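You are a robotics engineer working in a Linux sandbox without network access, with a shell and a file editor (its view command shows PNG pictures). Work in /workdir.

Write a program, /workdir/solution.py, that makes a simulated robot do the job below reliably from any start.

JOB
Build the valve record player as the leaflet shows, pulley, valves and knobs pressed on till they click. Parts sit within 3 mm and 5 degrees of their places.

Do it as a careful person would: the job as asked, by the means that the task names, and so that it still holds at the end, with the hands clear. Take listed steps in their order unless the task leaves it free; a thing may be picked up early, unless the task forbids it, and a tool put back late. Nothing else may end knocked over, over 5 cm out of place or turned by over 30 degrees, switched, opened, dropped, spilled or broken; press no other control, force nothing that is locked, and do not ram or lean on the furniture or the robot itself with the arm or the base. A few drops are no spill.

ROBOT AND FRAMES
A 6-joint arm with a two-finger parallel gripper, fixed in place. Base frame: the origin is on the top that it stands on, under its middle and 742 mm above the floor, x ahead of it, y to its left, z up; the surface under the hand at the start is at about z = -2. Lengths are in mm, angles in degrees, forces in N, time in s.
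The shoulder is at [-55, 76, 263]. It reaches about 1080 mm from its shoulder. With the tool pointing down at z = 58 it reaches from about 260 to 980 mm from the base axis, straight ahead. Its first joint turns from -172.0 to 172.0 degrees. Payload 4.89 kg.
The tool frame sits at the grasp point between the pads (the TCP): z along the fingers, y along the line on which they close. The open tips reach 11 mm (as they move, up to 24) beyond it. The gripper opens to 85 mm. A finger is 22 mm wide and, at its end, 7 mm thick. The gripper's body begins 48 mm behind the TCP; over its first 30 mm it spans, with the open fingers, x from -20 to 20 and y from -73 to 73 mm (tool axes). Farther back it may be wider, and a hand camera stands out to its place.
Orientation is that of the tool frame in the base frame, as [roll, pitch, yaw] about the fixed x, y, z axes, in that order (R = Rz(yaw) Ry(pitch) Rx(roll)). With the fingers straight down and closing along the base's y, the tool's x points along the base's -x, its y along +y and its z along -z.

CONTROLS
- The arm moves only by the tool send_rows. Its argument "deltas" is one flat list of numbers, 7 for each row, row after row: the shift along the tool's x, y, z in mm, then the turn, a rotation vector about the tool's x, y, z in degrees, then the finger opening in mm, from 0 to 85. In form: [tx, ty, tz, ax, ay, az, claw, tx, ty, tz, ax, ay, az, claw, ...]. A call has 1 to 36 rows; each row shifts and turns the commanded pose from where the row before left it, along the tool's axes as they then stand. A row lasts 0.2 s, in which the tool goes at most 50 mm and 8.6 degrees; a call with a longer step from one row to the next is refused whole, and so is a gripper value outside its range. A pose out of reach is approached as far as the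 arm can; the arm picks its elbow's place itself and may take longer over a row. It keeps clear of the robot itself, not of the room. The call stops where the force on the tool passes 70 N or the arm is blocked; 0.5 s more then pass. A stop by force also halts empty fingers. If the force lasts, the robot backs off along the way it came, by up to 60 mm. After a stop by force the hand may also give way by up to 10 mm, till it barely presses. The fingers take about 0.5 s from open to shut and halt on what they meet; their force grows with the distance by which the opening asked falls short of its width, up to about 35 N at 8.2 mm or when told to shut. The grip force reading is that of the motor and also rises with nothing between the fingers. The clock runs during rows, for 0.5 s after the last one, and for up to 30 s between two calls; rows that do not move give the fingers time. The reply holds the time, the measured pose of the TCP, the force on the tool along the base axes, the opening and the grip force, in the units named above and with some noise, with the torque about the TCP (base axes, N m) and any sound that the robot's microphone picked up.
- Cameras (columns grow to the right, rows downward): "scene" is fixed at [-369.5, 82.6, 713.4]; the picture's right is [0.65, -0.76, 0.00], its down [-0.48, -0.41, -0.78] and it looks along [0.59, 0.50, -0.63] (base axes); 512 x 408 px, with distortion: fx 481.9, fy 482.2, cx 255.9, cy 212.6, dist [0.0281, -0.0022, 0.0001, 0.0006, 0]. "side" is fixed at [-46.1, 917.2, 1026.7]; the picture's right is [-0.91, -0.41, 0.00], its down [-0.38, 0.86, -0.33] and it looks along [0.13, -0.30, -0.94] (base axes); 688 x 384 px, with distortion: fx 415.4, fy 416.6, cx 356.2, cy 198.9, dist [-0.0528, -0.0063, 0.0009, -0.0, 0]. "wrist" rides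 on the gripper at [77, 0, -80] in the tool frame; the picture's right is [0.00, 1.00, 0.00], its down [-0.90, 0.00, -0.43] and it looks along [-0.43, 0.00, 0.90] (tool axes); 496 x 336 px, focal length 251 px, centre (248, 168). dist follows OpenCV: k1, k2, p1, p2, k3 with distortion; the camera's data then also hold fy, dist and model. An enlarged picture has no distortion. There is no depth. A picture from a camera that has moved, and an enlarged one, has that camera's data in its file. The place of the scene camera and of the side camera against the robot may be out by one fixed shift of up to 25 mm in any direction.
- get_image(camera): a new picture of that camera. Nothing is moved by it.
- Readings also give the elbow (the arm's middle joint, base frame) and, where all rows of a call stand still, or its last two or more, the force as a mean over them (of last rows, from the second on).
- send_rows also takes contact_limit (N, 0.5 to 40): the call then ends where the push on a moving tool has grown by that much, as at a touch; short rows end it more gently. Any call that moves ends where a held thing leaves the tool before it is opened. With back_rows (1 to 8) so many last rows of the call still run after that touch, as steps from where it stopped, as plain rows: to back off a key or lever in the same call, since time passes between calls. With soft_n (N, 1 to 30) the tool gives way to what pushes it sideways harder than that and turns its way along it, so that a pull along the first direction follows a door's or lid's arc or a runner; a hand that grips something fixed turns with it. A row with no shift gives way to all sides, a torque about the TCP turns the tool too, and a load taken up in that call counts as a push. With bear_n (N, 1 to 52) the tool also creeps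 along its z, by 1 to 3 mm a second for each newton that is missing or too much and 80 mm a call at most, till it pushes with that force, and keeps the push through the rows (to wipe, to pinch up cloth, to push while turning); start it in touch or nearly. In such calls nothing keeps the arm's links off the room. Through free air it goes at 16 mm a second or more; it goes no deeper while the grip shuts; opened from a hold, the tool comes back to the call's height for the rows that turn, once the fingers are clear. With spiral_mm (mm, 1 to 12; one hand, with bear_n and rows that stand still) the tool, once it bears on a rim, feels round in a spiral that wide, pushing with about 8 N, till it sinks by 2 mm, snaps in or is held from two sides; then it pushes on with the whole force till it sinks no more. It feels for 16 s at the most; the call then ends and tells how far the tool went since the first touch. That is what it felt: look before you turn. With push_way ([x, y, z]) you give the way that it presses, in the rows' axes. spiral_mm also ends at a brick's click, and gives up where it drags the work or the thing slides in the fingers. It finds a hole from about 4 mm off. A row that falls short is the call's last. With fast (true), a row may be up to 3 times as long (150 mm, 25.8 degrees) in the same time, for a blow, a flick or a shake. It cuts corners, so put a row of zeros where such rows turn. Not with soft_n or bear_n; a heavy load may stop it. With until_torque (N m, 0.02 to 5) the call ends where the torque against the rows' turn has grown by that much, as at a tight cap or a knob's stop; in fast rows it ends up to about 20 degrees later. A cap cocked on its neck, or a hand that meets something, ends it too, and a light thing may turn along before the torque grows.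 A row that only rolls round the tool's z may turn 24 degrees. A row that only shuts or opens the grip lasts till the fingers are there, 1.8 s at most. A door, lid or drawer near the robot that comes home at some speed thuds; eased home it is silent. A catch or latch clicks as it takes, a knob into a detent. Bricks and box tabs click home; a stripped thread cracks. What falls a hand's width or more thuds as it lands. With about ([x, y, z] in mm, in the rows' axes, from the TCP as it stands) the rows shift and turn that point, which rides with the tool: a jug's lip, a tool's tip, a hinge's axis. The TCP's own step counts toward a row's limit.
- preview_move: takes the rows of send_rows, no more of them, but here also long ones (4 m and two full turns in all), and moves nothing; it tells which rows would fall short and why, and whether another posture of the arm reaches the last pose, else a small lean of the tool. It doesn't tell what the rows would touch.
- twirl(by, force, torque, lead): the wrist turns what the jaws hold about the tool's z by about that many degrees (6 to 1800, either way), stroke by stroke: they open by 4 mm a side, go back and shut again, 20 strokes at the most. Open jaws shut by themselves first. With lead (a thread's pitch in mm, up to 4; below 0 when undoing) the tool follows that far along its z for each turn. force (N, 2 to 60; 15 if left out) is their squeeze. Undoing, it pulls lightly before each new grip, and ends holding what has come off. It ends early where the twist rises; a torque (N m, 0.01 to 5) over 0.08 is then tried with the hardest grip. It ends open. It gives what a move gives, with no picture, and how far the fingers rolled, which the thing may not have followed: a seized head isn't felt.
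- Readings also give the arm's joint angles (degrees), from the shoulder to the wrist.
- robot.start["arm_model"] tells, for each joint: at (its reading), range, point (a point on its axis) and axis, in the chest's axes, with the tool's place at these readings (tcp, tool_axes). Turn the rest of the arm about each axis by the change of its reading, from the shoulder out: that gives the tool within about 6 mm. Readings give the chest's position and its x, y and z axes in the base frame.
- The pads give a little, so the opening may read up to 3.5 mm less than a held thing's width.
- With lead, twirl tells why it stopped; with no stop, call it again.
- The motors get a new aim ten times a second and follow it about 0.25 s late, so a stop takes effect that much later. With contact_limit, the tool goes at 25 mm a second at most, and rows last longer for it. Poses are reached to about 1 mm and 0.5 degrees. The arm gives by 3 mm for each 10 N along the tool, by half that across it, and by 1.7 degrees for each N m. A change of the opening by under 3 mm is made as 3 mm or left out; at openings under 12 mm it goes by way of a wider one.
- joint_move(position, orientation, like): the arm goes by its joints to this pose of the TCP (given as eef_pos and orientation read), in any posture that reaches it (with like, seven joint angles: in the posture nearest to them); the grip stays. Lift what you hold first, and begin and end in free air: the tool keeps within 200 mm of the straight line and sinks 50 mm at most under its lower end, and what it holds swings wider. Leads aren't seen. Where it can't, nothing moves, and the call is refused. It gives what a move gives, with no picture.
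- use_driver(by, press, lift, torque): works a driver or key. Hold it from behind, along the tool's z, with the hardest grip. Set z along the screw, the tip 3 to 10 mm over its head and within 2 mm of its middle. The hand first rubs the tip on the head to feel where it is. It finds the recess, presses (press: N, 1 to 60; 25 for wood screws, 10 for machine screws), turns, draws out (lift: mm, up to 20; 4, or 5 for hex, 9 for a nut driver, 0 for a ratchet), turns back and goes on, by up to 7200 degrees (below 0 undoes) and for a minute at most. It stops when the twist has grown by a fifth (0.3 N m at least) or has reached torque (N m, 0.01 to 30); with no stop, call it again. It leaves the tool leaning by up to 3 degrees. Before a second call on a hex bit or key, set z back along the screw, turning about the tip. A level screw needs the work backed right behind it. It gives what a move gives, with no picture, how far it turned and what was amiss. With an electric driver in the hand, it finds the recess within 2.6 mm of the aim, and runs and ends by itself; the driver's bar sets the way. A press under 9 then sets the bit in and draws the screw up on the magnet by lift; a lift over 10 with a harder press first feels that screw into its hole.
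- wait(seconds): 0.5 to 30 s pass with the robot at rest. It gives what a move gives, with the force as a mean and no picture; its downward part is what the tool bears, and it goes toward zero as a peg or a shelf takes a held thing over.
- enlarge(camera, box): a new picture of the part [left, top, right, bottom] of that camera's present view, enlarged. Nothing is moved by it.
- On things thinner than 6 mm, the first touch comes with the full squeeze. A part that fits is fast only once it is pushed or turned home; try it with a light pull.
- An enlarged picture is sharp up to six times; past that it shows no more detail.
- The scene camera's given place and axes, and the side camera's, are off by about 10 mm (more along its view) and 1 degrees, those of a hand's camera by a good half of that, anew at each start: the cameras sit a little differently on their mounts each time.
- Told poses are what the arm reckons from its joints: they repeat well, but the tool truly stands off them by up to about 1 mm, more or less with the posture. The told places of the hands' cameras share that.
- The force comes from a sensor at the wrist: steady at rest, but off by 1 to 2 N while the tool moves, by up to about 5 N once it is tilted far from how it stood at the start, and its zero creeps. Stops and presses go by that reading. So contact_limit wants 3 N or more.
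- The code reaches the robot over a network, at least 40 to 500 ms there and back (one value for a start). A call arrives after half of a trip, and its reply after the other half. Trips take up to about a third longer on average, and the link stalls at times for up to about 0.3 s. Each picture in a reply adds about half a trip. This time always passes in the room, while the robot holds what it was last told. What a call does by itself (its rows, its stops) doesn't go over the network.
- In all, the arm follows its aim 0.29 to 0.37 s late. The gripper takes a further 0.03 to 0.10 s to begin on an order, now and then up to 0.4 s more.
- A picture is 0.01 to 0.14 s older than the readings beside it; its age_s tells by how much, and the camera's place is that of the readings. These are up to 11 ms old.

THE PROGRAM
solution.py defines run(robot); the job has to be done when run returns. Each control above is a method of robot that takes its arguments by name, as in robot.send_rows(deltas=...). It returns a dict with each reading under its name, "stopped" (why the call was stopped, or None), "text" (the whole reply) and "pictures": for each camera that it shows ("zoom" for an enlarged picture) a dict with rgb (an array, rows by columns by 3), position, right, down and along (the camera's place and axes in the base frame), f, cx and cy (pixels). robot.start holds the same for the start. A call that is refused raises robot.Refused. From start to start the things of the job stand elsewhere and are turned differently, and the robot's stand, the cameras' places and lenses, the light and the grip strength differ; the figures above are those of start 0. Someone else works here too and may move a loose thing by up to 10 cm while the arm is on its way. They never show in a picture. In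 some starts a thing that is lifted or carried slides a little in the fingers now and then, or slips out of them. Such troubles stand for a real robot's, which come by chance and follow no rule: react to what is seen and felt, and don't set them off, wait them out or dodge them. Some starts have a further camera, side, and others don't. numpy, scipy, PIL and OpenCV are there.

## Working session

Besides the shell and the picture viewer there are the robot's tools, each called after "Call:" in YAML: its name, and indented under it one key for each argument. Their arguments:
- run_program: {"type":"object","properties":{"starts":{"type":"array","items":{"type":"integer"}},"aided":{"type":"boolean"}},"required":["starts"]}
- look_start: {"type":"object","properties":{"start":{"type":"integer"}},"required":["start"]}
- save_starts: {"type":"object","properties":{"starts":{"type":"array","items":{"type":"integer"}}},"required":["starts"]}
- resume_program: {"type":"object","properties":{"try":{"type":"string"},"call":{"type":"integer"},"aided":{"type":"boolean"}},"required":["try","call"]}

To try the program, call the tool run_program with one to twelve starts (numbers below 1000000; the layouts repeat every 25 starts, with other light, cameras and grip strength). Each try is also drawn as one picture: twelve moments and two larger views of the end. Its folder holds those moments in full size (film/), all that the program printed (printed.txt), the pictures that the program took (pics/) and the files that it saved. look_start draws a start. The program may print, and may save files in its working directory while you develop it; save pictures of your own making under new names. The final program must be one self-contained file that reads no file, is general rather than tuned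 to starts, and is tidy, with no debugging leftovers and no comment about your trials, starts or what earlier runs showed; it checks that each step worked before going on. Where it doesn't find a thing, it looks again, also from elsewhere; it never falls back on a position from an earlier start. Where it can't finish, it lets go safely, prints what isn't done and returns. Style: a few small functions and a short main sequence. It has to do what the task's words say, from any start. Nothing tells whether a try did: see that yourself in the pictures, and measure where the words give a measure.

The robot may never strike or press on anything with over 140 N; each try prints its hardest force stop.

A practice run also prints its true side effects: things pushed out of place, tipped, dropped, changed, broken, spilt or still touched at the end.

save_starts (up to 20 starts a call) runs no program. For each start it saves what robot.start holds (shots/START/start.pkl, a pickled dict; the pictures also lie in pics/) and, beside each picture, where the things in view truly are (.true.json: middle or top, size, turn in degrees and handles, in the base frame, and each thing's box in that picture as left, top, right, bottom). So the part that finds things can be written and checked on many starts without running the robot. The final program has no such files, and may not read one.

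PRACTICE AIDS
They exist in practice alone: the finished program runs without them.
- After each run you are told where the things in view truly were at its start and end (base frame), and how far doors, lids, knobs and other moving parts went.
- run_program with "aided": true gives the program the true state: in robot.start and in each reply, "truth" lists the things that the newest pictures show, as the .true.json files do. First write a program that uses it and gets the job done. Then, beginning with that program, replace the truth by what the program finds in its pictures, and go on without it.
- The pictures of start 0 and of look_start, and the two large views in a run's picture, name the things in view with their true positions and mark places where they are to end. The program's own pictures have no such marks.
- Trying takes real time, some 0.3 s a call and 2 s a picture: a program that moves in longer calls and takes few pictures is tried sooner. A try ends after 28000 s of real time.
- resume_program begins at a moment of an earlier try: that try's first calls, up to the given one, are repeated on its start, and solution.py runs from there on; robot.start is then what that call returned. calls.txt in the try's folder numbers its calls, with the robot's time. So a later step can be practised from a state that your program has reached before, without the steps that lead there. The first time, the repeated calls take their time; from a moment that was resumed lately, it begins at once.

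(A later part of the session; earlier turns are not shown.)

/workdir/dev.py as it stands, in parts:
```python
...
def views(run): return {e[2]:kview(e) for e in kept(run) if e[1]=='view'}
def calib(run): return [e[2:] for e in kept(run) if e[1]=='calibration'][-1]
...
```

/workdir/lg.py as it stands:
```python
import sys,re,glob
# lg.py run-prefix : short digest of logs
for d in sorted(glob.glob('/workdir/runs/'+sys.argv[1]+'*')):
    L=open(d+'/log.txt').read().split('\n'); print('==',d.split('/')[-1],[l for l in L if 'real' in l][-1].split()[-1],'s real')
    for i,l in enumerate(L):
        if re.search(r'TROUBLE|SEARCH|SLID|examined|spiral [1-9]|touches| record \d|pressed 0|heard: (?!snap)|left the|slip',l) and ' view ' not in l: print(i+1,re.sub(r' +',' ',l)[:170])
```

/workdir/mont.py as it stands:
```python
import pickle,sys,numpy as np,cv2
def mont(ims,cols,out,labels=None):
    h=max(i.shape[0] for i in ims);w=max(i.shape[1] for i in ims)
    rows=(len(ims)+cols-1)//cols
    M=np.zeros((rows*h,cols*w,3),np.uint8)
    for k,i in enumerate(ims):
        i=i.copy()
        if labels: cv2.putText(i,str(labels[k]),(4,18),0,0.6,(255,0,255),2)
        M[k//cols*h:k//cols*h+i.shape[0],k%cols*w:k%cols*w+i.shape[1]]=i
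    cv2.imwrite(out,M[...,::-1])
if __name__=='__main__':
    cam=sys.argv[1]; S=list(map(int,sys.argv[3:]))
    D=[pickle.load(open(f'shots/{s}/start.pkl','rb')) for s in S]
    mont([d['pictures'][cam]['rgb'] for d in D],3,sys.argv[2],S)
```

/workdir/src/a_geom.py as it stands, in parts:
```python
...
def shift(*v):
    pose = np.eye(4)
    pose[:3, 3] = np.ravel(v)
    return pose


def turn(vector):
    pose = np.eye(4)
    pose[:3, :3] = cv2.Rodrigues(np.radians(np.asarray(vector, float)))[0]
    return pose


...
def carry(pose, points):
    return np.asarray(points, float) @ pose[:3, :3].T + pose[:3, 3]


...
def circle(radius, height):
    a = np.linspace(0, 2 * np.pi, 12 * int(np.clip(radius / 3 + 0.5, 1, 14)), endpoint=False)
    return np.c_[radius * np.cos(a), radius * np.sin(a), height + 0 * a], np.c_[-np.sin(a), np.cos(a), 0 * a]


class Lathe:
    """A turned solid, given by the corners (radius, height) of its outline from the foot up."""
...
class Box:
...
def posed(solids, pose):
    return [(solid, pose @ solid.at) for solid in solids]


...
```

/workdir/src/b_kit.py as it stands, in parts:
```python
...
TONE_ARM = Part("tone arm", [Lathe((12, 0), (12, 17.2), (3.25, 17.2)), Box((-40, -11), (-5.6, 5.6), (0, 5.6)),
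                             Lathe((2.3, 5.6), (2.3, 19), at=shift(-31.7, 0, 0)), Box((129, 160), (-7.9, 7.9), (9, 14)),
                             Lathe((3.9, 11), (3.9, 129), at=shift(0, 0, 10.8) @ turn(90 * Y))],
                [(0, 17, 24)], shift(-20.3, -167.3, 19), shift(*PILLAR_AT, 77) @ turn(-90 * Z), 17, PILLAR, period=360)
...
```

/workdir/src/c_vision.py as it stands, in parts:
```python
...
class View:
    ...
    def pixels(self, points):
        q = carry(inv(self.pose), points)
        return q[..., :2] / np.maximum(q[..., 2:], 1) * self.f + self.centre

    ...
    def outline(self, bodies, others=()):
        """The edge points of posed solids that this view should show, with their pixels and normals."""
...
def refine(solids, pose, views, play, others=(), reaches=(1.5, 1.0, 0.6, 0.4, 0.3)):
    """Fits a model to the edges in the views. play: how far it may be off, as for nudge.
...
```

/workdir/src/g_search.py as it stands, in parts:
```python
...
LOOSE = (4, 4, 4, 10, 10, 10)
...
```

```bash
cd /workdir && python lg.py 032; for d in runs/032*; do echo $d $(grep -c "heard: snap" $d/log.txt) $(grep "REST yaw" $d/log.txt | cut -c8-); done
```

```text
== 032_start25 1980 s real
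66  71.2 examined [ 255.71 -202.05 45.08] 90.17 -3.97 0.33 true (64.2 -57.4 -32.7) tilt 0
74  102.9 examined [ 320.17 -259.47 13. ] 0.0 -0.15 0.7 true (-0.2 -0.0 -0.6) tilt 0
162  282.6 entered 9.91 [-0.61 -0.25 6.93] spiral 3
169  287.9 pressed 0 25 [-0.4 1.6 15.6] [-0.21 -0.88 -4.71]
260  409.2 SLID [1.08 1.08 2.44] [ 0.02 1.29 -0.1 ] 0.54
304  458.8 entered 4.0 [-0.06 -0.45 8.12] spiral 3
370  525.4 entered 4.3 [-0.17 0.01 8.1 ] spiral 3
407  555.8 pressed 0 25 [-3.9 -5.8 25.4] [0.24 0.36 8.69]
452  595.5 entered 12.11 [-1.04 -0.82 6.02] spiral 3
504  646.2 . [356.4 399.6 139.7] [ 0.3 -0.2 -0.2] 14.8 0.1 stopped in row 5: the held thing left the tool; the commanded pose is now the measured one
505  646.2 TROUBLE the hand was stopped, or lost what it held
508  648.7 SEARCH arm pillar
511  655.0 examined [253.41 102.11 48.5 ] 0.0 -0.13 0.79 true (-0.0 -0.3 -0.1) tilt 0
607  777.4 record 0 14 6
== 032_start26 2029 s real
66  74.5 examined [395.6 -75.51 61.61] 63.73 -0.46 0.16 true (-191.9 -140.6 -19.2) tilt 0
74  118.9 examined [ 203.93 -215.37 42.5 ] 0.0 -0.6 0.7 true (-0.2 -0.8 -0.1) tilt 0
79  157.7 examined [ 271.65 -201.11 53.87] 86.51 5.32 0.22 true (-79.1 -73.6 -41.4) tilt 0
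87  188.8 examined [ 193.11 -274.42 13. ] 0.0 -0.64 0.66 true (-0.6 -0.3 -0.6) tilt 0
172  369.6 pressed 0 25 [-2.4 -0.3 15.9] [ 1. -0. -3.91]
265  474.4 SLID [0.37 0.71 2.13] [ 0.01 0.61 -0. ] 0.73
303  521.1 entered 3.91 [0.27 0.51 7.18] spiral 3
341  559.5 entered 3.9 [-1.42 1.07 6.62] spiral 3
560  778.1 record 0 12 3
== 032_start27 2049 s real
66  82.1 examined [ 254.78 -180.08 46.13] 172.79 -5.4 0.23 true (72.4 -58.6 -34.1) tilt 0
74  117.8 examined [ 327.19 -238.23 13. ] 0.0 0.34 0.75 true (0.0 -0.4 -1.0) tilt 0
164  318.2 pressed 0 25 [-1.8 -1.6 13.9] [ 0.77 -0.09 -4.8 ]
225  393.4 SLID [ 0.39 -0.35 -1.58] [0.01 0.17 0. ] 0.88
239  410.3 entered 11.93 [-1.88 -0.51 6.2 ] spiral 3
298  512.5 entered 4.0 [-0.86 0.28 7.23] spiral 3
337  559.1 entered 4.1 [-0.2 0.4 7.28] spiral 3
373  601.1 entered 4.19 [-0.26 1.63 6.98] spiral 3
440  668.0 pressed 0 25 [-4.6 -2.8 25.1] [0.31 0.24 0.4 ]
586  843.5 record 0 12 3
== 032_start28 3028 s real
66  74.3 examined [414.02 -88.6 57.47] 92.87 -2.44 0.27 true (-160.6 -169.8 -24.6) tilt 0
74  117.8 examined [507.52 -32.2 20.79] 81.89 -3.3 0.2 true (-254.1 -226.2 12.1) tilt 0
79  149.6 examined [462.21 20.25 23.62] 48.56 -0.04 0.19 true (-208.8 -278.7 9.2) tilt 0
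87  195.9 examined [ 253.34 -258.15 33.5 ] 0.0 -0.66 0.71 true (0.1 -0.3 -0.6) tilt 0
194  362.6 SLID [ 0.09 -0.19 11.88] [ 0.05 -0.14 -0. ] 0.67
237  405.1 entered 11.81 [-1.1 -1.18 6.81] spiral 3
259  456.8 SLID [ 0.4 0.33 -0.86] [-0.01 0.2 0.05] 0.88
297  499.5 entered 3.5 [-0.45 -0.62 8.28] spiral 3
335  541.3 entered 3.5 [0. 0.09 8.11] spiral 3
370  580.9 entered 4.5 [-0.45 -0.2 8.15] spiral 3
408  612.6 entered 10.71 [ 0.19 -1.63 6.49] spiral 3
414  616.8 pressed 0 25 [-3.1 -7.3 25.4] [ 1.27 -0.5 -0.81]
440  639.7 TROUBLE the control knob has been moved
443  642.6 SEARCH control knob
446  649.0 examined [352.37 -32.77 51.54] 79.84 4.3 0.18 true (-178.0 4.6 5.3) tilt 0
454  674.0 examined [ 295.34 -121.75 43. ] 0.0 -0.83 0.85 true (-120.9 93.6 13.9) tilt 0
558  786.7 . [206.9 644.6 134. ] [ 0.4 -0.6 0.7] 14.5 0.1 stopped in row 13: the held thing left the tool; the commanded pose is now the measured one
559  786.7 TROUBLE the hand was stopped, or lost what it held
562  789.4 SEARCH tone arm
565  796.6 examined [ 81.76 -91.32 57.12] 91.46 -2.59 0.44 true (-28.9 -45.3 -43.3) tilt 179
573  850.2 examined [ 52.04 -136.84 15.64] 4.58 -1.12 0.64 true (0.8 0.2 -1.8) tilt 179
577  850.2 TROUBLE the tone arm lies where the hand cannot take it
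580  883.1 SEARCH tone arm
583  891.5 examined [ 53.1 -136.86 16.89] 179.05 1.75 0.51 true (-0.2 0.2 -3.0) tilt 179
591  946.2 examined [ 51.83 -136.58 15.46] 179.13 -2.22 0.54 true (1.0 -0.0 -1.6) tilt 179
596  984.8 examined [ 124.81 -143.78 17.86] 88.41 -0.27 0.44 true (-71.9 7.2 -4.0) tilt 179
600  984.8 TROUBLE the tone arm lies where the hand cannot take it
603 1017.6 SEARCH tone arm
606 1026.0 examined [ 53.25 -136.91 18.74] 178.21 0.84 0.52 true (-0.4 0.3 -4.9) tilt 179
614 1078.3 examined [ 53.61 -137.16 20.07] 178.8 2.31 0.5 true (-0.7 0.5 -6.2) tilt 179
619 1116.8 examined [ 126.78 -142.95 23.13] 90.7 5.25 0.31 true (-73.9 6.3 -9.3) tilt 179
627 1165.9 examined [ 75.18 -139.6 16.46] 87.82 -2.62 0.45 true (-22.3 3.0 -2.6) tilt 179
631 1165.9 TROUBLE the tone arm lies where the hand cannot take it
634 1198.5 SEARCH tone arm
637 1207.0 examined [ 51.69 -136.66 14.74] 178.17 -1.33 0.76 true (1.2 0.0 -0.9) tilt 179
641 1207.0 TROUBLE the tone arm lies where the hand cannot take it
644 1239.8 SEARCH tone arm
647 1248.2 examined [ 52.68 -136.54 15.58] 179.25 -0.02 0.73 true (0.2 -0.1 -1.7) tilt 179
651 1248.2 TROUBLE the tone arm lies where the hand cannot take it
654 1281.2 SEARCH tone arm
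657 1289.7 examined [ 52.65 -136.64 14.36] 4.75 0.71 0.63 true (0.2 0.0 -0.5) tilt 179
661 1289.7 TROUBLE the tone arm lies where the hand cannot take it
664 1322.5 SEARCH tone arm
667 1330.9 examined [ 52.22 -136.57 15.62] 179.14 -1.25 0.74 true (0.6 -0.1 -1.8) tilt 179
671 1330.9 TROUBLE the tone arm lies where the hand cannot take it
674 1363.7 SEARCH tone arm
677 1372.1 examined [ 52.07 -136.5 12.86] 178.52 -3.37 0.72 true (0.8 -0.1 1.0) tilt 179
681 1372.1 TROUBLE the tone arm lies where the hand cannot take it
684 1405.0 SEARCH tone arm
687 1413.5 examined [ 52.15 -136.76 16.01] 179.25 -1.45 0.74 true (0.7 0.1 -2.1) tilt 179
== 032_start30 2292 s real
66  74.6 examined [396.7 -97.9 67.94] 26.48 0.15 0.15 true (-211.2 -147.0 -34.1) tilt 0
74  118.7 examined [436.38 21.8 36.42] 61.9 11.91 0.19 true (-250.9 -266.7 -2.5) tilt 0
82  156.8 examined [ 185.96 -244.29 33.5 ] 0.0 -0.82 0.68 true (-0.5 -0.6 0.4) tilt 0
87  185.3 examined [ 281.9 -193.18 48. ] 82.71 1.44 0.24 true (44.1 -51.0 -35.1) tilt 0
95  214.0 examined [ 325.99 -244.34 13. ] 0.0 -0.37 0.75 true (-0.0 0.1 -0.1) tilt 0
108  291.9 TROUBLE the drive motor has been moved
111  294.9 SEARCH drive motor
114  301.2 examined [ 325.83 -184.39 46.12] 93.53 -3.36 0.15 true (45.4 78.0 13.8) tilt 0
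122  332.9 examined [ 371.62 -106.53 59.5 ] 0.0 -0.31 0.74 true (-0.4 0.1 0.4) tilt 0
165  440.0 SLID [-0.01 0.2 -0.61] [ 0.01 -0.52 0. ] 0.74
205  480.1 pressed 0 25 [ 0.1 -0.9 15.7] [ 0.25 0.57 -5. ]
340  649.3 entered 4.1 [0.05 0.67 7.49] spiral 3
350  655.9 SEARCH radio valve
353  662.8 examined [174.97 97.75 80.14] 4.8 0.45 0.69 true (-0.9 -0.6 -0.3) tilt 3
384  720.0 entered 4.31 [-0.04 0.31 7.61] spiral 3
486  812.3 pressed 0 25 [-1.5 -5.3 18.7] [ 0.76 0.57 -2.59]
625  957.7 record 0 12 3
667 1015.6 SLID [-0.39 0.42 -0.46] [ 0.01 -0.62 0. ] 0.89
== 032_start33 2325 s real
66  73.3 examined [ 421.84 -108.88 60.95] 83.19 -0.84 0.2 true (-93.6 -128.7 -28.0) tilt 0
77  125.5 examined [ 328.07 -238.33 33.5 ] 0.0 -1.41 0.66 true (0.1 0.8 -0.6) tilt 0
82  157.1 examined [ 255.08 -179.77 47.61] 172.64 -3.96 0.23 true (2.0 -69.0 -35.7) tilt 0
90  188.3 examined [ 256.42 -249.55 13. ] 0.0 -0.64 0.67 true (0.7 0.8 -1.1) tilt 0
137  333.4 SLID [-0.01 0.45 -0.4 ] [ 0. -0.35 0. ] 0.74
177  377.8 pressed 0 25 [-4.8 -2.2 17. ] [ 0.88 0.26 -4.39]
248  453.9 entered 11.81 [-2.04 -0.62 5.68] spiral 3
307  529.2 entered 3.8 [ 0.35 -0.26 7.6 ] spiral 3
348  576.0 entered 3.9 [ 0.17 -0.49 7.77] spiral 3
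387  618.9 entered 3.7 [-0.29 0.57 7.67] spiral 3
438  663.0 . [399.9 190.4 126.1] [-0.1 -0.3 -0.2] 12.8 0.1 stopped in row 7: the held thing left the tool; the commanded pose is now the measured one
439  663.0 TROUBLE the hand was stopped, or lost what it held
442  666.1 SEARCH control knob
445  672.4 examined [318.86 -42.34 54.01] 135.95 6.67 0.19 true (-145.1 12.6 2.9) tilt 0
453  697.1 examined [320.47 -37.43 43. ] 0.0 -0.69 0.75 true (-146.7 7.7 13.9) tilt 0
481  735.1 entered 10.9 [-1.12 0.9 6.9 ] spiral 3
506  757.9 SLID [-5.66 -0.02 3.13] [-0.04 -4.82 -0.21] 0.49
518  779.6 entered 19.51 [ 0.16 -0.24 7.34] spiral 3
617  884.1 record 0 14 6
641  922.5 SEARCH record
644  929.9 examined [-4.2 4.24 84.36] 4.63 0.58 0.81 true (0.1 0.6 -0.4) tilt 6
670  980.7 SLID [ 0.39 -0.74 2.76] [ 0.02 -0.46 0. ] 0.84
== 032_start34 2043 s real
66  72.5 examined [242.6 114.22 49.9 ] 81.27 -1.56 0.23 true (-46.9 49.9 -40.0) tilt 90
74  109.5 examined [194.78 163.41 11.01] 89.96 -0.87 0.89 true (1.0 0.7 -1.1) tilt 90
79  139.6 examined [ 277.69 -201.68 44.46] 84.65 -3.82 0.31 true (-6.5 -39.4 -35.5) tilt 80
87  168.4 examined [ 271.18 -241.75 10.57] 79.99 -1.09 0.73 true (-0.0 0.7 -1.6) tilt 80
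105  225.6 SLID [-0.17 -0.3 0.6 ] [ 0.02 -10. 0.25] 0.68
117  233.0 SEARCH arm pillar
120  239.7 examined [ 59.92 -311.11 11.01] 89.94 -0.52 0.74 true (-0.7 1.3 -1.1) tilt 90
167  338.7 SLID [-1.11 -0.35 2.45] [ 0. -0.43 0.16] 0.87
210  381.9 pressed 0 25 [-0.4 -4.4 18.1] [ 0.15 0.92 -2.81]
377  573.6 entered 4.2 [-0.19 -0.6 7.66] spiral 3
415  614.7 entered 4.0 [-0.3 -0.26 7.43] spiral 3
449  642.6 pressed 0 25 [-3.4 -6.4 25.1] [0.02 0.58 9.69]
518  707.4 SLID [-0.8 -0.56 1.45] [-0.02 0.2 -0.07] 0.62
624  823.1 record 0 12 3
== 032_start37 2484 s real
66  92.9 examined [413.22 -94.37 62.41] 91.9 2.46 0.19 true (-241.2 -35.2 -30.2) tilt 50
74  137.9 examined [ 171.59 -130.25 32.27] 50.11 -0.79 0.68 true (0.4 0.7 -0.0) tilt 50
79  168.5 examined [ 270.48 -201.79 44.71] 84.27 -3.52 0.3 true (-81.3 -16.2 -22.5) tilt 0
87  201.6 examined [ 188.97 -218.56 22. ] 0.0 0.14 0.74 true (0.2 0.6 0.2) tilt 0
173  619.6 pressed 0 25 [-0.3 -1.8 15.2] [ 0.57 0.68 -4.61]
311  844.9 entered 4.2 [-0.32 0.32 7.73] spiral 3
561 1165.2 record 0 12 3
590 1215.0 TROUBLE the record weight has been moved
593 1219.3 SEARCH record weight
596 1227.7 examined [412.03 -7.68 58.39] 73.8 -4.15 0.33 true (-33.2 70.2 -13.1) tilt 0
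604 1263.8 examined [378.24 61.79 45. ] 0.0 -0.41 0.81 true (0.6 0.7 0.2) tilt 0
== 032_start43 2743 s real
66  89.7 examined [ 414.14 -126.3 55.67] 92.75 -4.25 0.26 true (-231.8 -34.1 -13.2) tilt 0
74  135.4 examined [ 181.87 -160.64 42.5 ] 0.0 -0.18 0.69 true (0.4 0.2 -0.0) tilt 0
79  165.5 examined [ 259.17 -178.99 52.37] 24.11 0.5 0.17 true (-101.3 -61.9 -39.9) tilt 0
87  198.4 examined [ 156.95 -240.6 13. ] 0.0 -0.16 0.69 true (0.9 -0.3 -0.5) tilt 0
177  475.2 pressed 0 25 [-1.9 -3.3 21.3] [ 1.26 1.51 -4.2 ]
207  512.7 TROUBLE the spindle hub has been moved
210  516.7 SEARCH spindle hub
213  524.6 examined [ 196.81 -139.05 27.72] 121.11 -0.54 0.75 true (0.1 -0.1 -0.2) tilt 121
224  562.0 TROUBLE something keeps the fingers from the spindle hub
227  565.5 SEARCH spindle hub
230  574.6 examined [ 194.1 -136.63 27.88] 120.68 -1.47 0.8 true (-0.3 0.4 -1.4) tilt 121
257  642.5 SEARCH spindle hub
260  653.5 examined [ 73.08 -303.45 18.76] 121.2 -0.72 0.7 true (0.9 -0.1 -0.3) tilt 121
271  693.9 TROUBLE something keeps the fingers from the spindle hub
274  697.3 SEARCH spindle hub
277  707.7 examined [ 72.35 -303.57 18.89] 120.67 -0.89 0.69 true (0.6 0.0 -1.4) tilt 121
304  766.3 SEARCH spindle hub
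307  777.2 examined [ 55.86 -304.66 23. ] 90.14 -0.69 0.61 true (1.2 -1.2 -0.5) tilt 90
323  825.6 SLID [-1.48 0.55 2.64] [-0. 0.24 -0. ] 0.68
362  877.3 entered 12.69 [-0.94 -1.63 7.17] spiral 3
427  998.5 entered 3.8 [-1.45 -0.05 7.9 ] spiral 3
496 1084.7 entered 3.9 [-1.04 0.5 7.72] spiral 3
688 1322.7 record 0 14 3
711 1365.1 SEARCH record
714 1374.3 examined [-2.84 2.32 85.43] 5.34 -1.1 0.88 true (0.0 -0.2 -1.9) tilt 5
== 032_start46 2530 s real
66  87.7 examined [397.57 -98.27 68.1 ] 25.81 -0.08 0.17 true (-216.9 -39.1 -37.1) tilt 50
74  135.7 examined [ 180.8 -138.21 32.22] 50.11 -1.29 0.74 true (-0.1 0.8 -1.2) tilt 50
79  166.0 examined [242.57 119.65 50.84] 76.17 -0.28 0.23 true (-78.1 45.5 -40.8) tilt 90
87  204.3 examined [179.21 163.93 11.57] 92.13 1.79 0.32 true (-14.7 1.2 -1.5) tilt 90
92  230.9 examined [163.68 164.28 11. ] 90.0 -0.43 0.88 true (0.8 0.9 -1.0) tilt 90
97  258.0 examined [ 271.79 -201.36 52.31] 85.44 3.91 0.19 true (-117.9 -42.7 -40.3) tilt 0
105  289.9 examined [ 154.05 -244.45 13. ] 0.0 0.13 0.59 true (-0.1 0.3 -1.0) tilt 0
139  406.2 SEARCH arm pillar
142  414.7 examined [ -40.42 -304.85 11.01] 89.96 -0.73 0.72 true (-0.3 1.6 -1.0) tilt 90
222  620.5 pressed 0 25 [-0.6 -3.2 14.4] [ 0.6 0.59 -4.81]
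439  930.6 pressed 0 25 [-0.7 -3.9 22.7] [ 0.57 0.5 -4.7 ]
529 1053.8 SLID [ 0.79 -0.36 0.76] [0. 0.26 0.07] 0.75
612 1158.0 record 15 12 9
652 1226.3 . [216.1 338.3 143.3] [0.1 0. 0.2] 42.9 0.1 stopped in row 5: the held thing left the tool; the commanded pose is now the measured one
653 1226.3 TROUBLE the hand was stopped, or lost what it held
656 1229.7 SEARCH record weight
659 1237.4 examined [384.2 -37.88 45. ] 0.0 -0.88 0.79 true (0.5 -0.1 -1.0) tilt 0
== 032_start47 1996 s real
66  76.0 examined [ 246.22 -179.56 58.75] 81.39 10.95 0.19 true (-42.4 -18.8 -36.9) tilt 0
74  107.7 examined [ 203.36 -198.61 22. ] 0.0 -0.54 0.65 true (0.5 0.2 -0.1) tilt 0
122  254.6 SLID [ 0.4 0.33 -0.45] [ 0.01 -0.12 0. ] 0.75
162  297.1 pressed 0 25 [-0.8 -3.5 15.2] [ 0.56 0.66 -3.91]
214  361.8 TROUBLE the idler wheel has been moved
217  365.0 SEARCH idler wheel
220  371.7 examined [235.71 -90.07 50.54] 82.24 -0.84 0.33 true (62.7 -65.4 -9.7) tilt 0
228  396.6 examined [ 298.13 -155.11 41. ] 0.0 -0.6 0.71 true (0.2 -0.3 -0.1) tilt 0
348  558.5 entered 4.6 [ 0.27 -0.05 8.09] spiral 3
411  618.8 pressed 0 25 [-1.5 -4.4 18.4] [ 0.55 0.52 -2.7 ]
461  668.2 pressed 0 25 [ 0.2 -3.7 19.3] [ 0.36 0.29 -2.4 ]
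599  818.9 record 0 12 3
== 032_start48 1914 s real
66  79.5 examined [ 255.1 -203.02 44.49] 92.62 -5.15 0.24 true (11.0 -33.0 -31.5) tilt 0
74  113.2 examined [ 266.05 -236.28 13. ] 0.0 0.3 0.7 true (0.1 0.3 -0.0) tilt 0
157  290.2 pressed 0 25 [-2.2 -0.8 15.9] [ 0.75 0.12 -2. ]
283  447.0 entered 4.3 [0.2 0.48 7.91] spiral 3
318  487.6 entered 4.3 [-0.69 0.23 8.24] spiral 3
353  529.3 entered 4.2 [0.18 0.93 8.23] spiral 3
369  541.5 TROUBLE the control knob has been moved
372  545.0 SEARCH control knob
375  552.1 examined [220.83 -36.3 44.5 ] 96.29 -2.06 0.32 true (56.0 76.0 -1.5) tilt 0
383  578.9 examined [276.63 38.58 43. ] 0.0 -0.35 0.83 true (0.2 1.2 0.0) tilt 0
566  789.4 record 0 12 0
runs/032_start25 6 REST yaw 0.06 true -0.12
runs/032_start26 6 REST yaw 2.21 true -0.32
runs/032_start27 6 REST yaw -1.43 true 0.1
runs/032_start28 6
runs/032_start30 6 REST yaw -0.14 true 0.38
runs/032_start33 6 REST yaw -0.47 true -1.38
runs/032_start34 6 REST yaw 0.87 true 0.03
runs/032_start37 6 REST yaw 0.16 true -0.45
runs/032_start43 6 REST yaw 0.96 true 0.08
runs/032_start46 6 REST yaw -11.29 true -11.24 REST yaw -0.86 true 0.76
runs/032_start47 6 REST yaw -0.24 true -0.46
runs/032_start48 6 REST yaw 0.66 true -0.06
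```

```bash
cd /workdir && sed -n 545,580p runs/032_start28/log.txt | cut -c1-170; grep -n "view.*examine tone" runs/032_start28/log.txt | cut -c1-80; grep -n "left the" runs/032_start28/calls.txt | head; cat ov.py; tail -3 runs/032_start28/calls.txt
```

```text
 767.7 plan tone arm cost 7.1 w 24 tip [0.  0.  1.5] short 0 (0, 90) (0, 0) depth 17 tilt 0
 769.6     . [306.2 576.5 152.6] [0.25 0.55 0.75] 38.4 0.1 
 775.0     . [ 79.  730.5  85.4] [ 0.7 -0.1  1.2] 38.4 0.1 
 775.0   view 84 tone arm 0.68 real 1912
 775.0    off [ -20.4  -167.89   19.  ] [-0.1  -0.59 -0.  ] true (-0.1 0.3 -0.6) tilt 0
 776.1     . [ 78.9 730.5  70.1] [0.2 0.4 0.8] 38.4 0.1 
 778.2     . [ 78.  730.6  45.2] [ 0.7 -0.2  1.1] 38.4 0.0 
 779.0     . [ 78.  730.5  45.3] [ 0.8 -0.3  1. ] 38.4 0.1 
 780.1     . [ 78.  730.5  45.3] [ 0.6 -0.3  1. ] 38.4 0.0 
 781.1     . [ 79.3 731.2  45.2] [0.5 0.3 1.1] 38.4 0.1 
 782.2     . [ 79.3 731.2  45.2] [0.2 0.3 1. ] 38.4 0.1 
 782.2       aim [-0.73 -0.42  0.12]
 783.4     . [ 78.2 730.6  45.2] [0.33 0.39 1.25] 23.9 31.6 
 786.7     . [206.9 644.6 134. ] [ 0.4 -0.6  0.7] 14.5 0.1 stopped in row 13: the held thing left the tool; the commanded pose is now the measured one
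 786.7 TROUBLE the hand was stopped, or lost what it held
 788.0     . [206.9 644.7 133.9] [ 0.31 -0.31  0.6 ] 21.6 0.1 
 789.4     . [206.9 644.8 173.8] [ 0.7 -0.6  0.6] 21.6 0.0 
 789.4 SEARCH tone arm
 792.4     . [184.1 607.9 269.1] [ 0.19 -0.07  0.07] 21.6 0.0 
 796.6     . [149.9 573.6 267.1] [0.3  0.1  0.47] 21.6 0.1 
 796.6 examined [ 81.76 -91.32  57.12] 91.46 -2.59 0.44 true (-28.9 -45.3 -43.3) tilt 179
 796.6   view 85 examine tone arm 0.44 real 1983
 796.6   view 86 examine tone arm 0.44 real 1983
 830.9     . [188.3 608.6 299.4] [-0.9  -0.61  0.47] 21.6 0.1 
 830.9   view 87 overview tone arm 0 real 2017
 830.9 leads [(0.38, array([  27., -135.,   27.])), (0.22, array([ 157., -152.,   27.]))]
 846.0     . [135.  681.5 239.5] [ 0.32 -0.13  0.15] 21.6 0.1 
 850.2     . [100.3 645.4 237.6] [-0.3  -0.21  0.95] 21.6 0.0 
 850.2 examined [  52.04 -136.84   15.64] 4.58 -1.12 0.64 true (0.8 0.2 -1.8) tilt 179
 850.2   view 88 examine tone arm 0.64 real 2075
 850.2   view 89 examine tone arm 0.64 real 2075
 850.2 STEP tone arm
 850.2 TROUBLE the tone arm lies where the hand cannot take it
 881.6     . [100.3 645.5 237.6] [-0.31 -0.42  1.3 ] 28.3 0.0 
 883.1     . [100.2 645.5 277.7] [ 0.1  0.3 -0.1] 28.3 0.1 
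 883.1 SEARCH tone arm
566: 796.6   view 85 examine tone arm 0.44 real 1983
567: 796.6   view 86 examine tone arm 0.44 real 1983
574: 850.2   view 88 examine tone arm 0.64 real 2075
575: 850.2   view 89 examine tone arm 0.64 real 2075
584: 891.5   view 90 examine tone arm 0.51 real 2153
585: 891.5   view 91 examine tone arm 0.51 real 2153
592: 946.2   view 93 examine tone arm 0.54 real 2247
593: 946.2   view 94 examine tone arm 0.54 real 2247
597: 984.8   view 95 examine tone arm 0.44 real 2312
598: 984.8   view 96 examine tone arm 0.44 real 2312
607:1026.0   view 97 examine tone arm 0.52 real 2383
608:1026.0   view 98 examine tone arm 0.52 real 2383
615:1078.3   view 100 examine tone arm 0.5 real 2470
616:1078.3   view 101 examine tone arm 0.5 real 2470
620:1116.8   view 102 examine tone arm 0.31 real 2536
621:1116.8   view 103 examine tone arm 0.31 real 2536
628:1165.9   view 105 examine tone arm 0.45 real 2614
629:1165.9   view 106 examine tone arm 0.45 real 2614
638:1207.0   view 107 examine tone arm 0.76 real 2677
639:1207.0   view 108 examine tone arm 0.76 real 2677
648:1248.2   view 109 examine tone arm 0.73 real 2743
649:1248.2   view 110 examine tone arm 0.73 real 2743
658:1289.7   view 111 examine tone arm 0.63 real 2811
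659:1289.7   view 112 examine tone arm 0.63 real 2811
668:1330.9   view 113 examine tone arm 0.74 real 2886
669:1330.9   view 114 examine tone arm 0.74 real 2886
678:1372.1   view 115 examine tone arm 0.72 real 2957
679:1372.1   view 116 examine tone arm 0.72 real 2957
688:1413.5   view 117 examine tone arm 0.74 real 3028
689:1413.5   view 118 examine tone arm 0.74 real 3028
import sys,cv2,glob
from mont import mont
# ov.py run cols scale idx...
d,cols,sc=sys.argv[1],int(sys.argv[2]),float(sys.argv[3]); idx=[]
for a in sys.argv[4:]:
    if '_' in a: d=a; continue
    x,_,y=a.partition('-'); idx+=[f'runs/{d}/o{i:03d}.jpg' for i in range(int(x),int(y or x)+1)]
mont([cv2.resize(cv2.imread(f)[...,::-1],None,fx=sc,fy=sc,interpolation=cv2.INTER_AREA) for f in idx if glob.glob(f)],cols,'v/a.png')
787 1444.8 s send_rows
788 1446.3 s send_rows
789 1448.3 s send_rows
```

```bash
cd /workdir && python ov.py 032_start28 3 1 84-86 88 89 90 107 108 112
```

```text
(no output)
```

View /workdir/v/a.png

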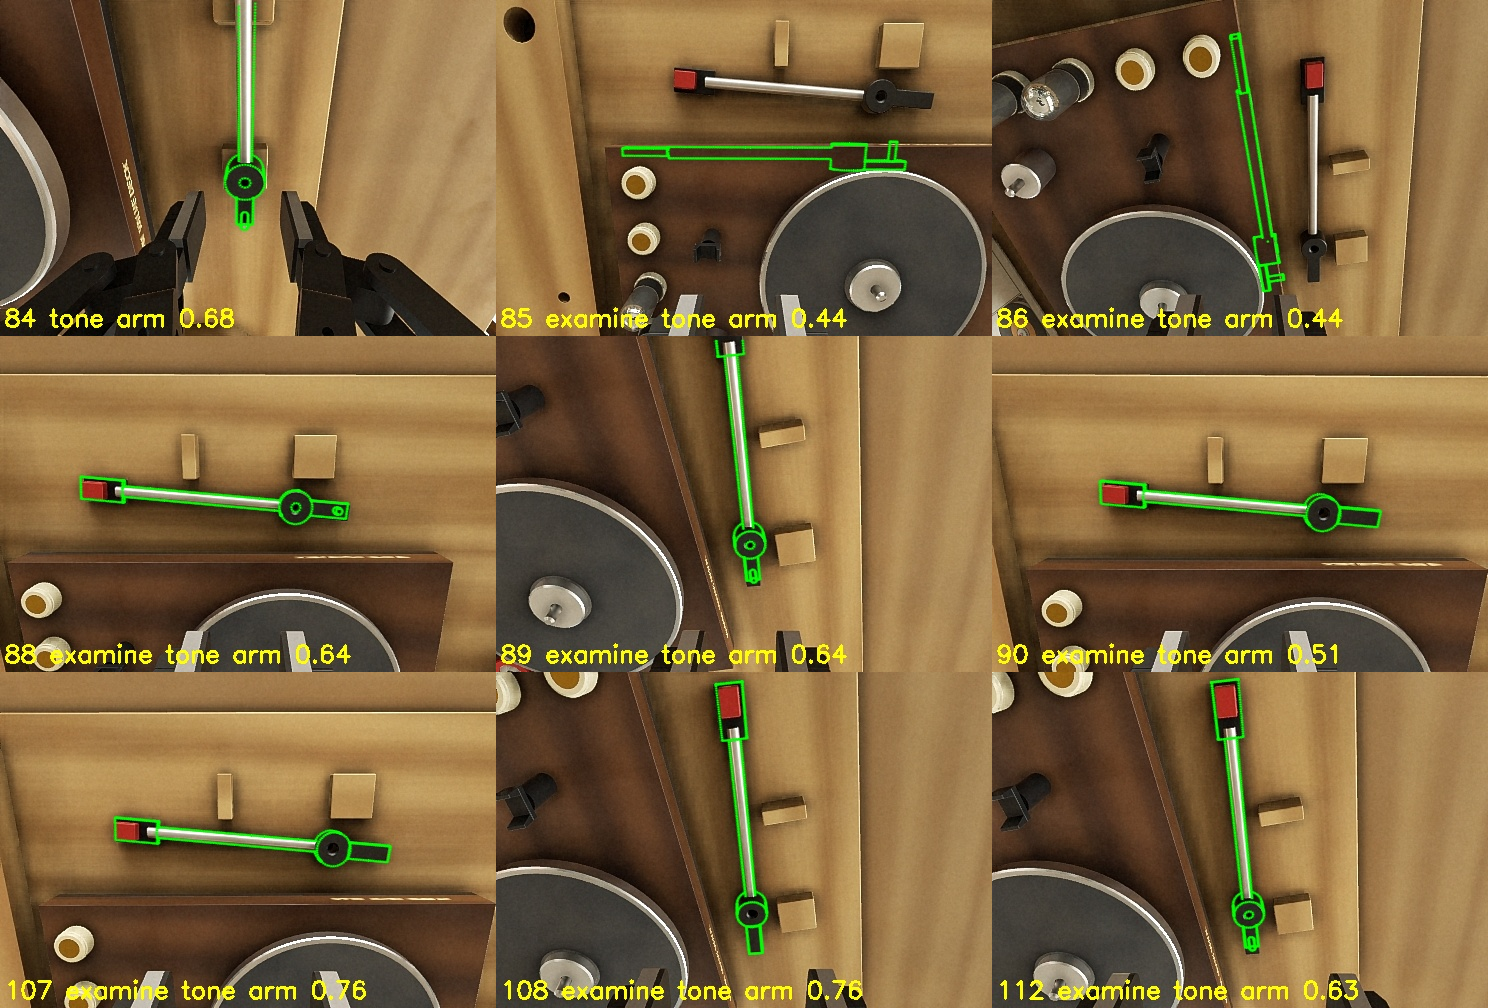

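```bash
cd /workdir && cat > t.py <<'E'
from dev import *
V=views('032_start28'); kit,_=calib('032_start28')
ims=[]
pose=V[107].fit
vs=[V[i] for i in (85,86,88,89,107,108,102,103)]
pose,sh=refine(TONE_ARM.solids,pose,vs,LOOSE)
print(inv(kit)@pose,sh)
for v in vs:
    for c in ((145,0,8),(-10,0,8)):
        p=v.pixels(carry(pose,c)); k=6
        M=np.array([[k,0,180-k*p[0]],[0,k,180-k*p[1]]])
        im=cv2.warpAffine(np.uint8(255*(v.rgb/255)**0.6),M,(360,360),flags=cv2.INTER_CUBIC)
        for q in v.outline(posed(TONE_ARM.solids+[Box((142,157),(-6,6),(2,9))],pose))[1]:
            cv2.circle(im,np.int32((M@np.r_[q,1]).round()),1,(0,255,0),-1)
        ims.append(im)
mont(ims,4,'v/a.png')
E
python t.py; grep -n " 78[3-9]\.\| 79[0-3]\." runs/032_start28/calls.txt
```

```text
[[   1.     -0.08   -0.02   -7.27]
 [  -0.08   -1.      0.02 -132.02]
 [  -0.03   -0.02   -1.     25.07]
 [   0.      0.      0.      1.  ]] 0.70919853
664:664 783.4 s send_rows
665:665 783.6 s preview_move
666:666 786.7 s send_rows
667:667 788.0 s send_rows
668:668 789.4 s send_rows
669:669 789.5 s preview_move
670:670 792.4 s send_rows
671:671 792.4 s enlarge
672:672 792.6 s preview_move
```

View /workdir/v/a.png

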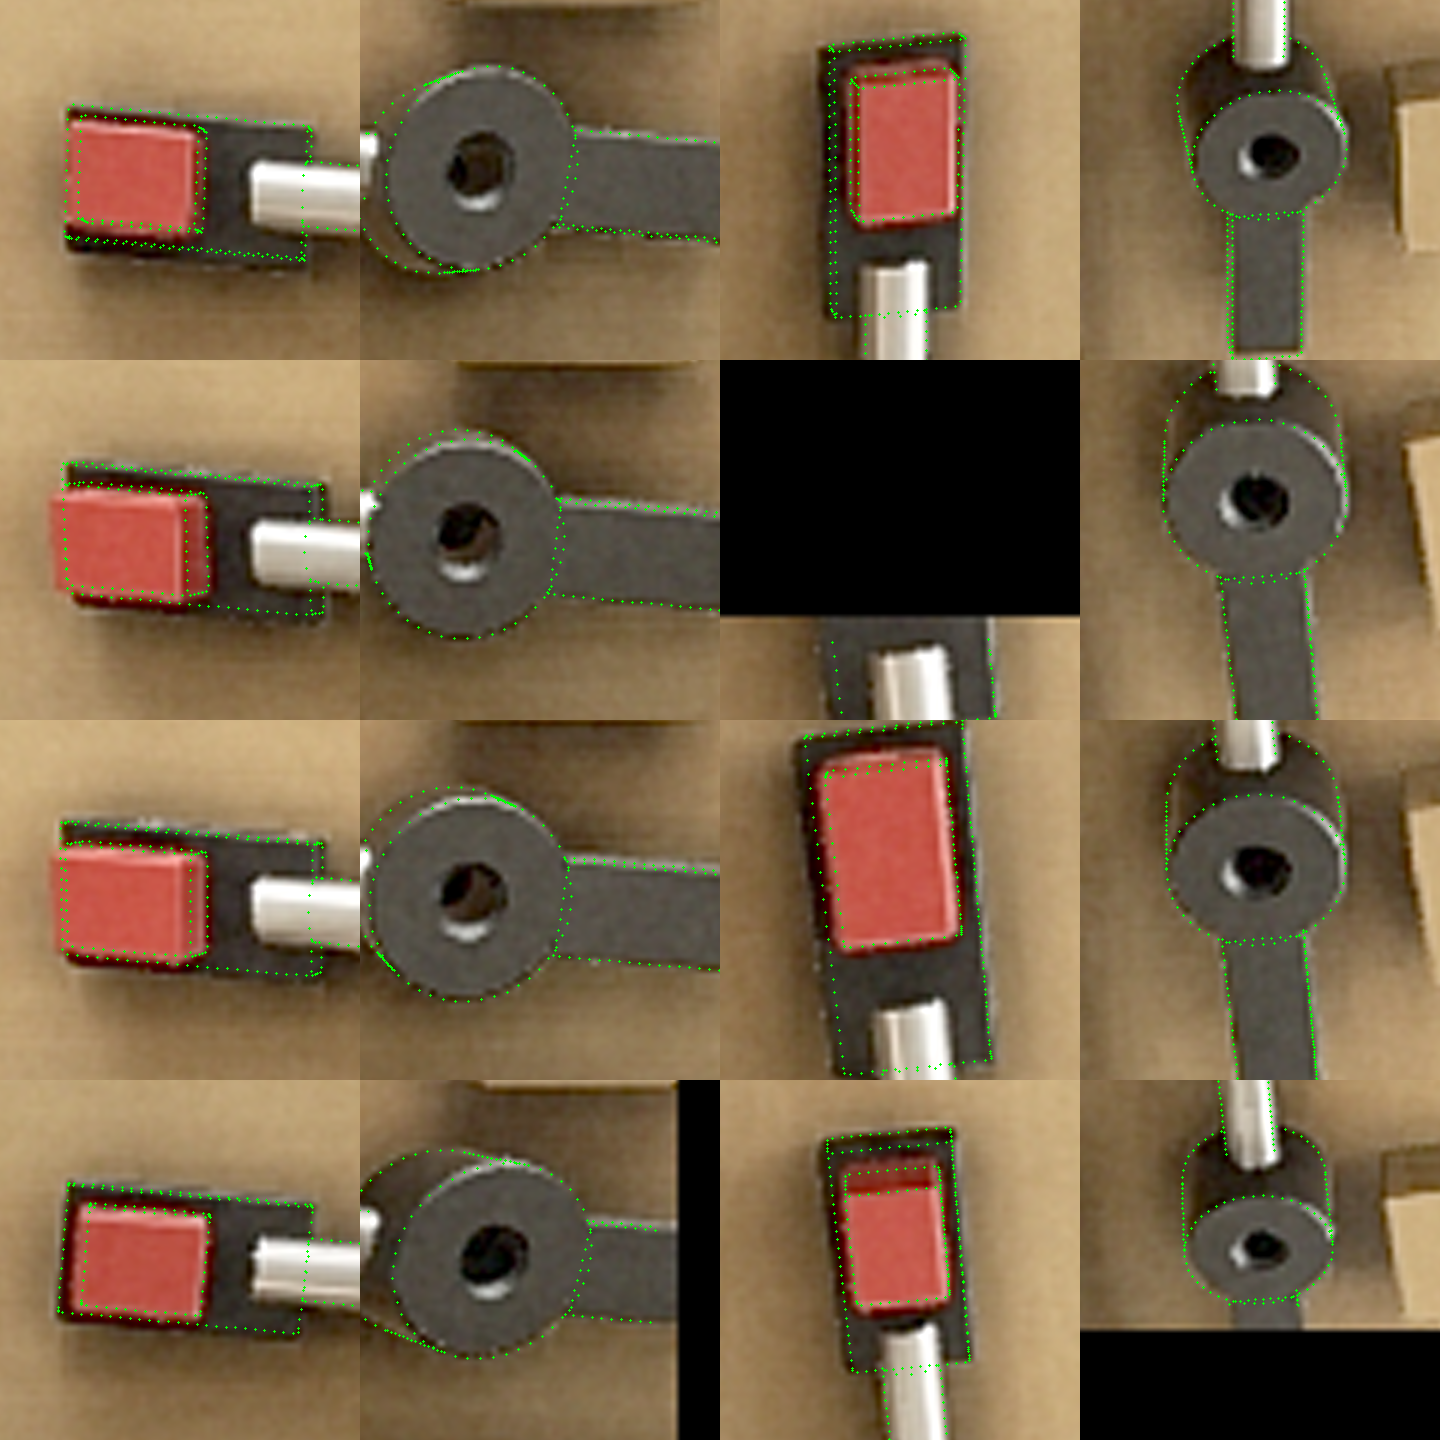

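```bash
cd /workdir && grep -H "examined.*tilt" runs/02[567]*/log.txt | head -0; for d in runs/02[567]_*; do grep -H "view.*examine tone" $d/log.txt | cut -c1-90; done; cat tune.py | head -40
```

```text
runs/027_start35/log.txt: 702.0   view 72 examine tone arm 0.78 real 1686
runs/027_start35/log.txt: 702.0   view 73 examine tone arm 0.78 real 1687
runs/027_start36/log.txt: 648.5   view 73 examine tone arm 0.76 real 1714
runs/027_start36/log.txt: 648.5   view 74 examine tone arm 0.76 real 1714
runs/027_start45/log.txt:1030.8   view 84 examine tone arm 0.78 real 2181
runs/027_start45/log.txt:1030.8   view 85 examine tone arm 0.78 real 2181
# tune.py part-name "params" run-prefixes : coordinate descent on outline dims in held views
from dev import *
import sys,re
part=[p for p in PARTS if p.name==sys.argv[1]][0]; S=part.solids[0]
Vs=[]
for d in sorted(sum((glob.glob('/workdir/runs/'+a+'*') for a in sys.argv[3:]),[])):
    E=[e for e in kept(d.split('/')[-1]) if e[1]=='view' and e[3]=='held '+part.name][:1]
    if not E: continue
    v=kview(E[0]); L=open(d+'/log.txt').read().split('\n'); i=[i for i,l in enumerate(L) if f' view {v.n} held' in l][0]
    pose=inv(v.hand)@v.fit
    if 'SLID' in L[i-1]: pose=shift(-np.array(re.findall(r'\[(.*?)\]',L[i-1])[0].split(),float))@pose
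    v=v.within(v.hand); Vs.append([v,match(part.solids,[pose],[v],2.4,(1,1,.1,.2,.5,2))[0]])
def score(): return np.mean([refine(part.solids,p,[v],(1,1,.1,.2,.5,2),reaches=(.6,.4,.3))[1] for v,p in Vs])
best=score(); print(len(Vs),best)
for step in (.4,.2,.1):
    for key in sys.argv[2].split():
        arr=getattr(S,key[0]); ks=[int(c) for c in key[1:]]
        for sg in (1,-1):
            while True:
                arr[ks]+=sg*step; s=score()
                if s>best+.002: best=s
                else: arr[ks]-=sg*step; break
    print(step,round(best,3),list(zip(S.r.round(2).tolist(),S.z.round(2).tolist())),flush=True)
```

```bash
cd /workdir && cat > t.py <<'E'
from dev import *
V=views('032_start28')
G=[[[V[i] for i in (85,86,88,107,108,102,103)],V[107].fit]]
for r,a in (('027_start35',72),('027_start36',73),('027_start45',84)):
    W=views(r); G.append([[W[a],W[a+1]],W[a].fit])
P=dict(h=17.2,bore=3.25,bore0=3.8,tx=40,ty=5.6,tz=5.6,pr=2.3,pz=19,px=31.7,h0=129,h1=160,hy=7.9,hz0=9,hz1=14,tr=3.9,te=136,tzz=10.8,c0=142,c1=158,cy=6,cz=2)
def model(p):
    g=type('o',(),p)
    return [Lathe((g.bore0,0),(12, 0), (12, g.h), (g.bore, g.h)), Box((-g.tx, -11), (-g.ty, g.ty), (0, g.tz)),
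      Lathe((g.pr, g.tz), (g.pr, g.pz), at=shift(-g.px, 0, 0)), Box((g.h0, g.h1), (-g.hy, g.hy), (g.hz0, g.hz1)),
      Box((g.c0,g.c1),(-g.cy,g.cy),(g.cz,g.hz0)),Lathe((g.tr, 11), (g.tr, g.te), at=shift(0, 0, g.tzz) @ turn(90 * Y))]
def score(p,upd=False):
    m=model(p); r=[refine(m,g[1],g[0],LOOSE,reaches=(1,.6,.4,.3) if upd else (.4,.3)) for g in G]
    if upd:
        for g,x in zip(G,r): g[1]=x[0]
        print([round(x[1],3) for x in r])
    return np.average([x[1] for x in r],weights=[3,1,1,1])
for step in (.8,.4):
    score(P,True); best=score(P)
    for k in P:
        for sg in (1,-1):
            while True:
                q=dict(P); q[k]+=sg*step; s=score(q)
                if s>best+.001: best,P=s,q
                else: break
    print(step,best,{k:round(v,2) for k,v in P.items()},flush=True)
score(P,True); print(inv(calib('032_start28')[0])@G[0][1])
E
time python t.py
```

```text
[np.float32(0.737), np.float32(0.762), np.float32(0.746), np.float32(0.774)]
0.8 0.8180914322535197 {'h': 18.0, 'bore': 3.25, 'bore0': 3.8, 'tx': 40, 'ty': 5.6, 'tz': 7.2, 'pr': 2.3, 'pz': 19, 'px': 31.7, 'h0': 128.2, 'h1': 160, 'hy': 7.9, 'hz0': 9.8, 'hz1': 14, 'tr': 3.1, 'te': 136, 'tzz': 10.8, 'c0': 142, 'c1': 158, 'cy': 6, 'cz': 2}
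[np.float32(0.785), np.float32(0.837), np.float32(0.847), np.float32(0.86)]
0.4 0.8629019955794016 {'h': 18.0, 'bore': 2.85, 'bore0': 4.6, 'tx': 39.6, 'ty': 5.6, 'tz': 7.2, 'pr': 2.3, 'pz': 19, 'px': 31.7, 'h0': 128.2, 'h1': 160, 'hy': 8.7, 'hz0': 10.2, 'hz1': 14, 'tr': 3.5, 'te': 136, 'tzz': 10.4, 'c0': 142.4, 'c1': 158, 'cy': 6, 'cz': 2}
[np.float32(0.831), np.float32(0.874), np.float32(0.904), np.float32(0.905)]
[[   1.     -0.07   -0.02   -7.35]
 [  -0.07   -1.      0.01 -132.55]
 [  -0.02   -0.     -1.     24.85]
 [   0.      0.      0.      1.  ]]
real	0m55.530s
user	0m53.385s
sys	0m0.902s
```

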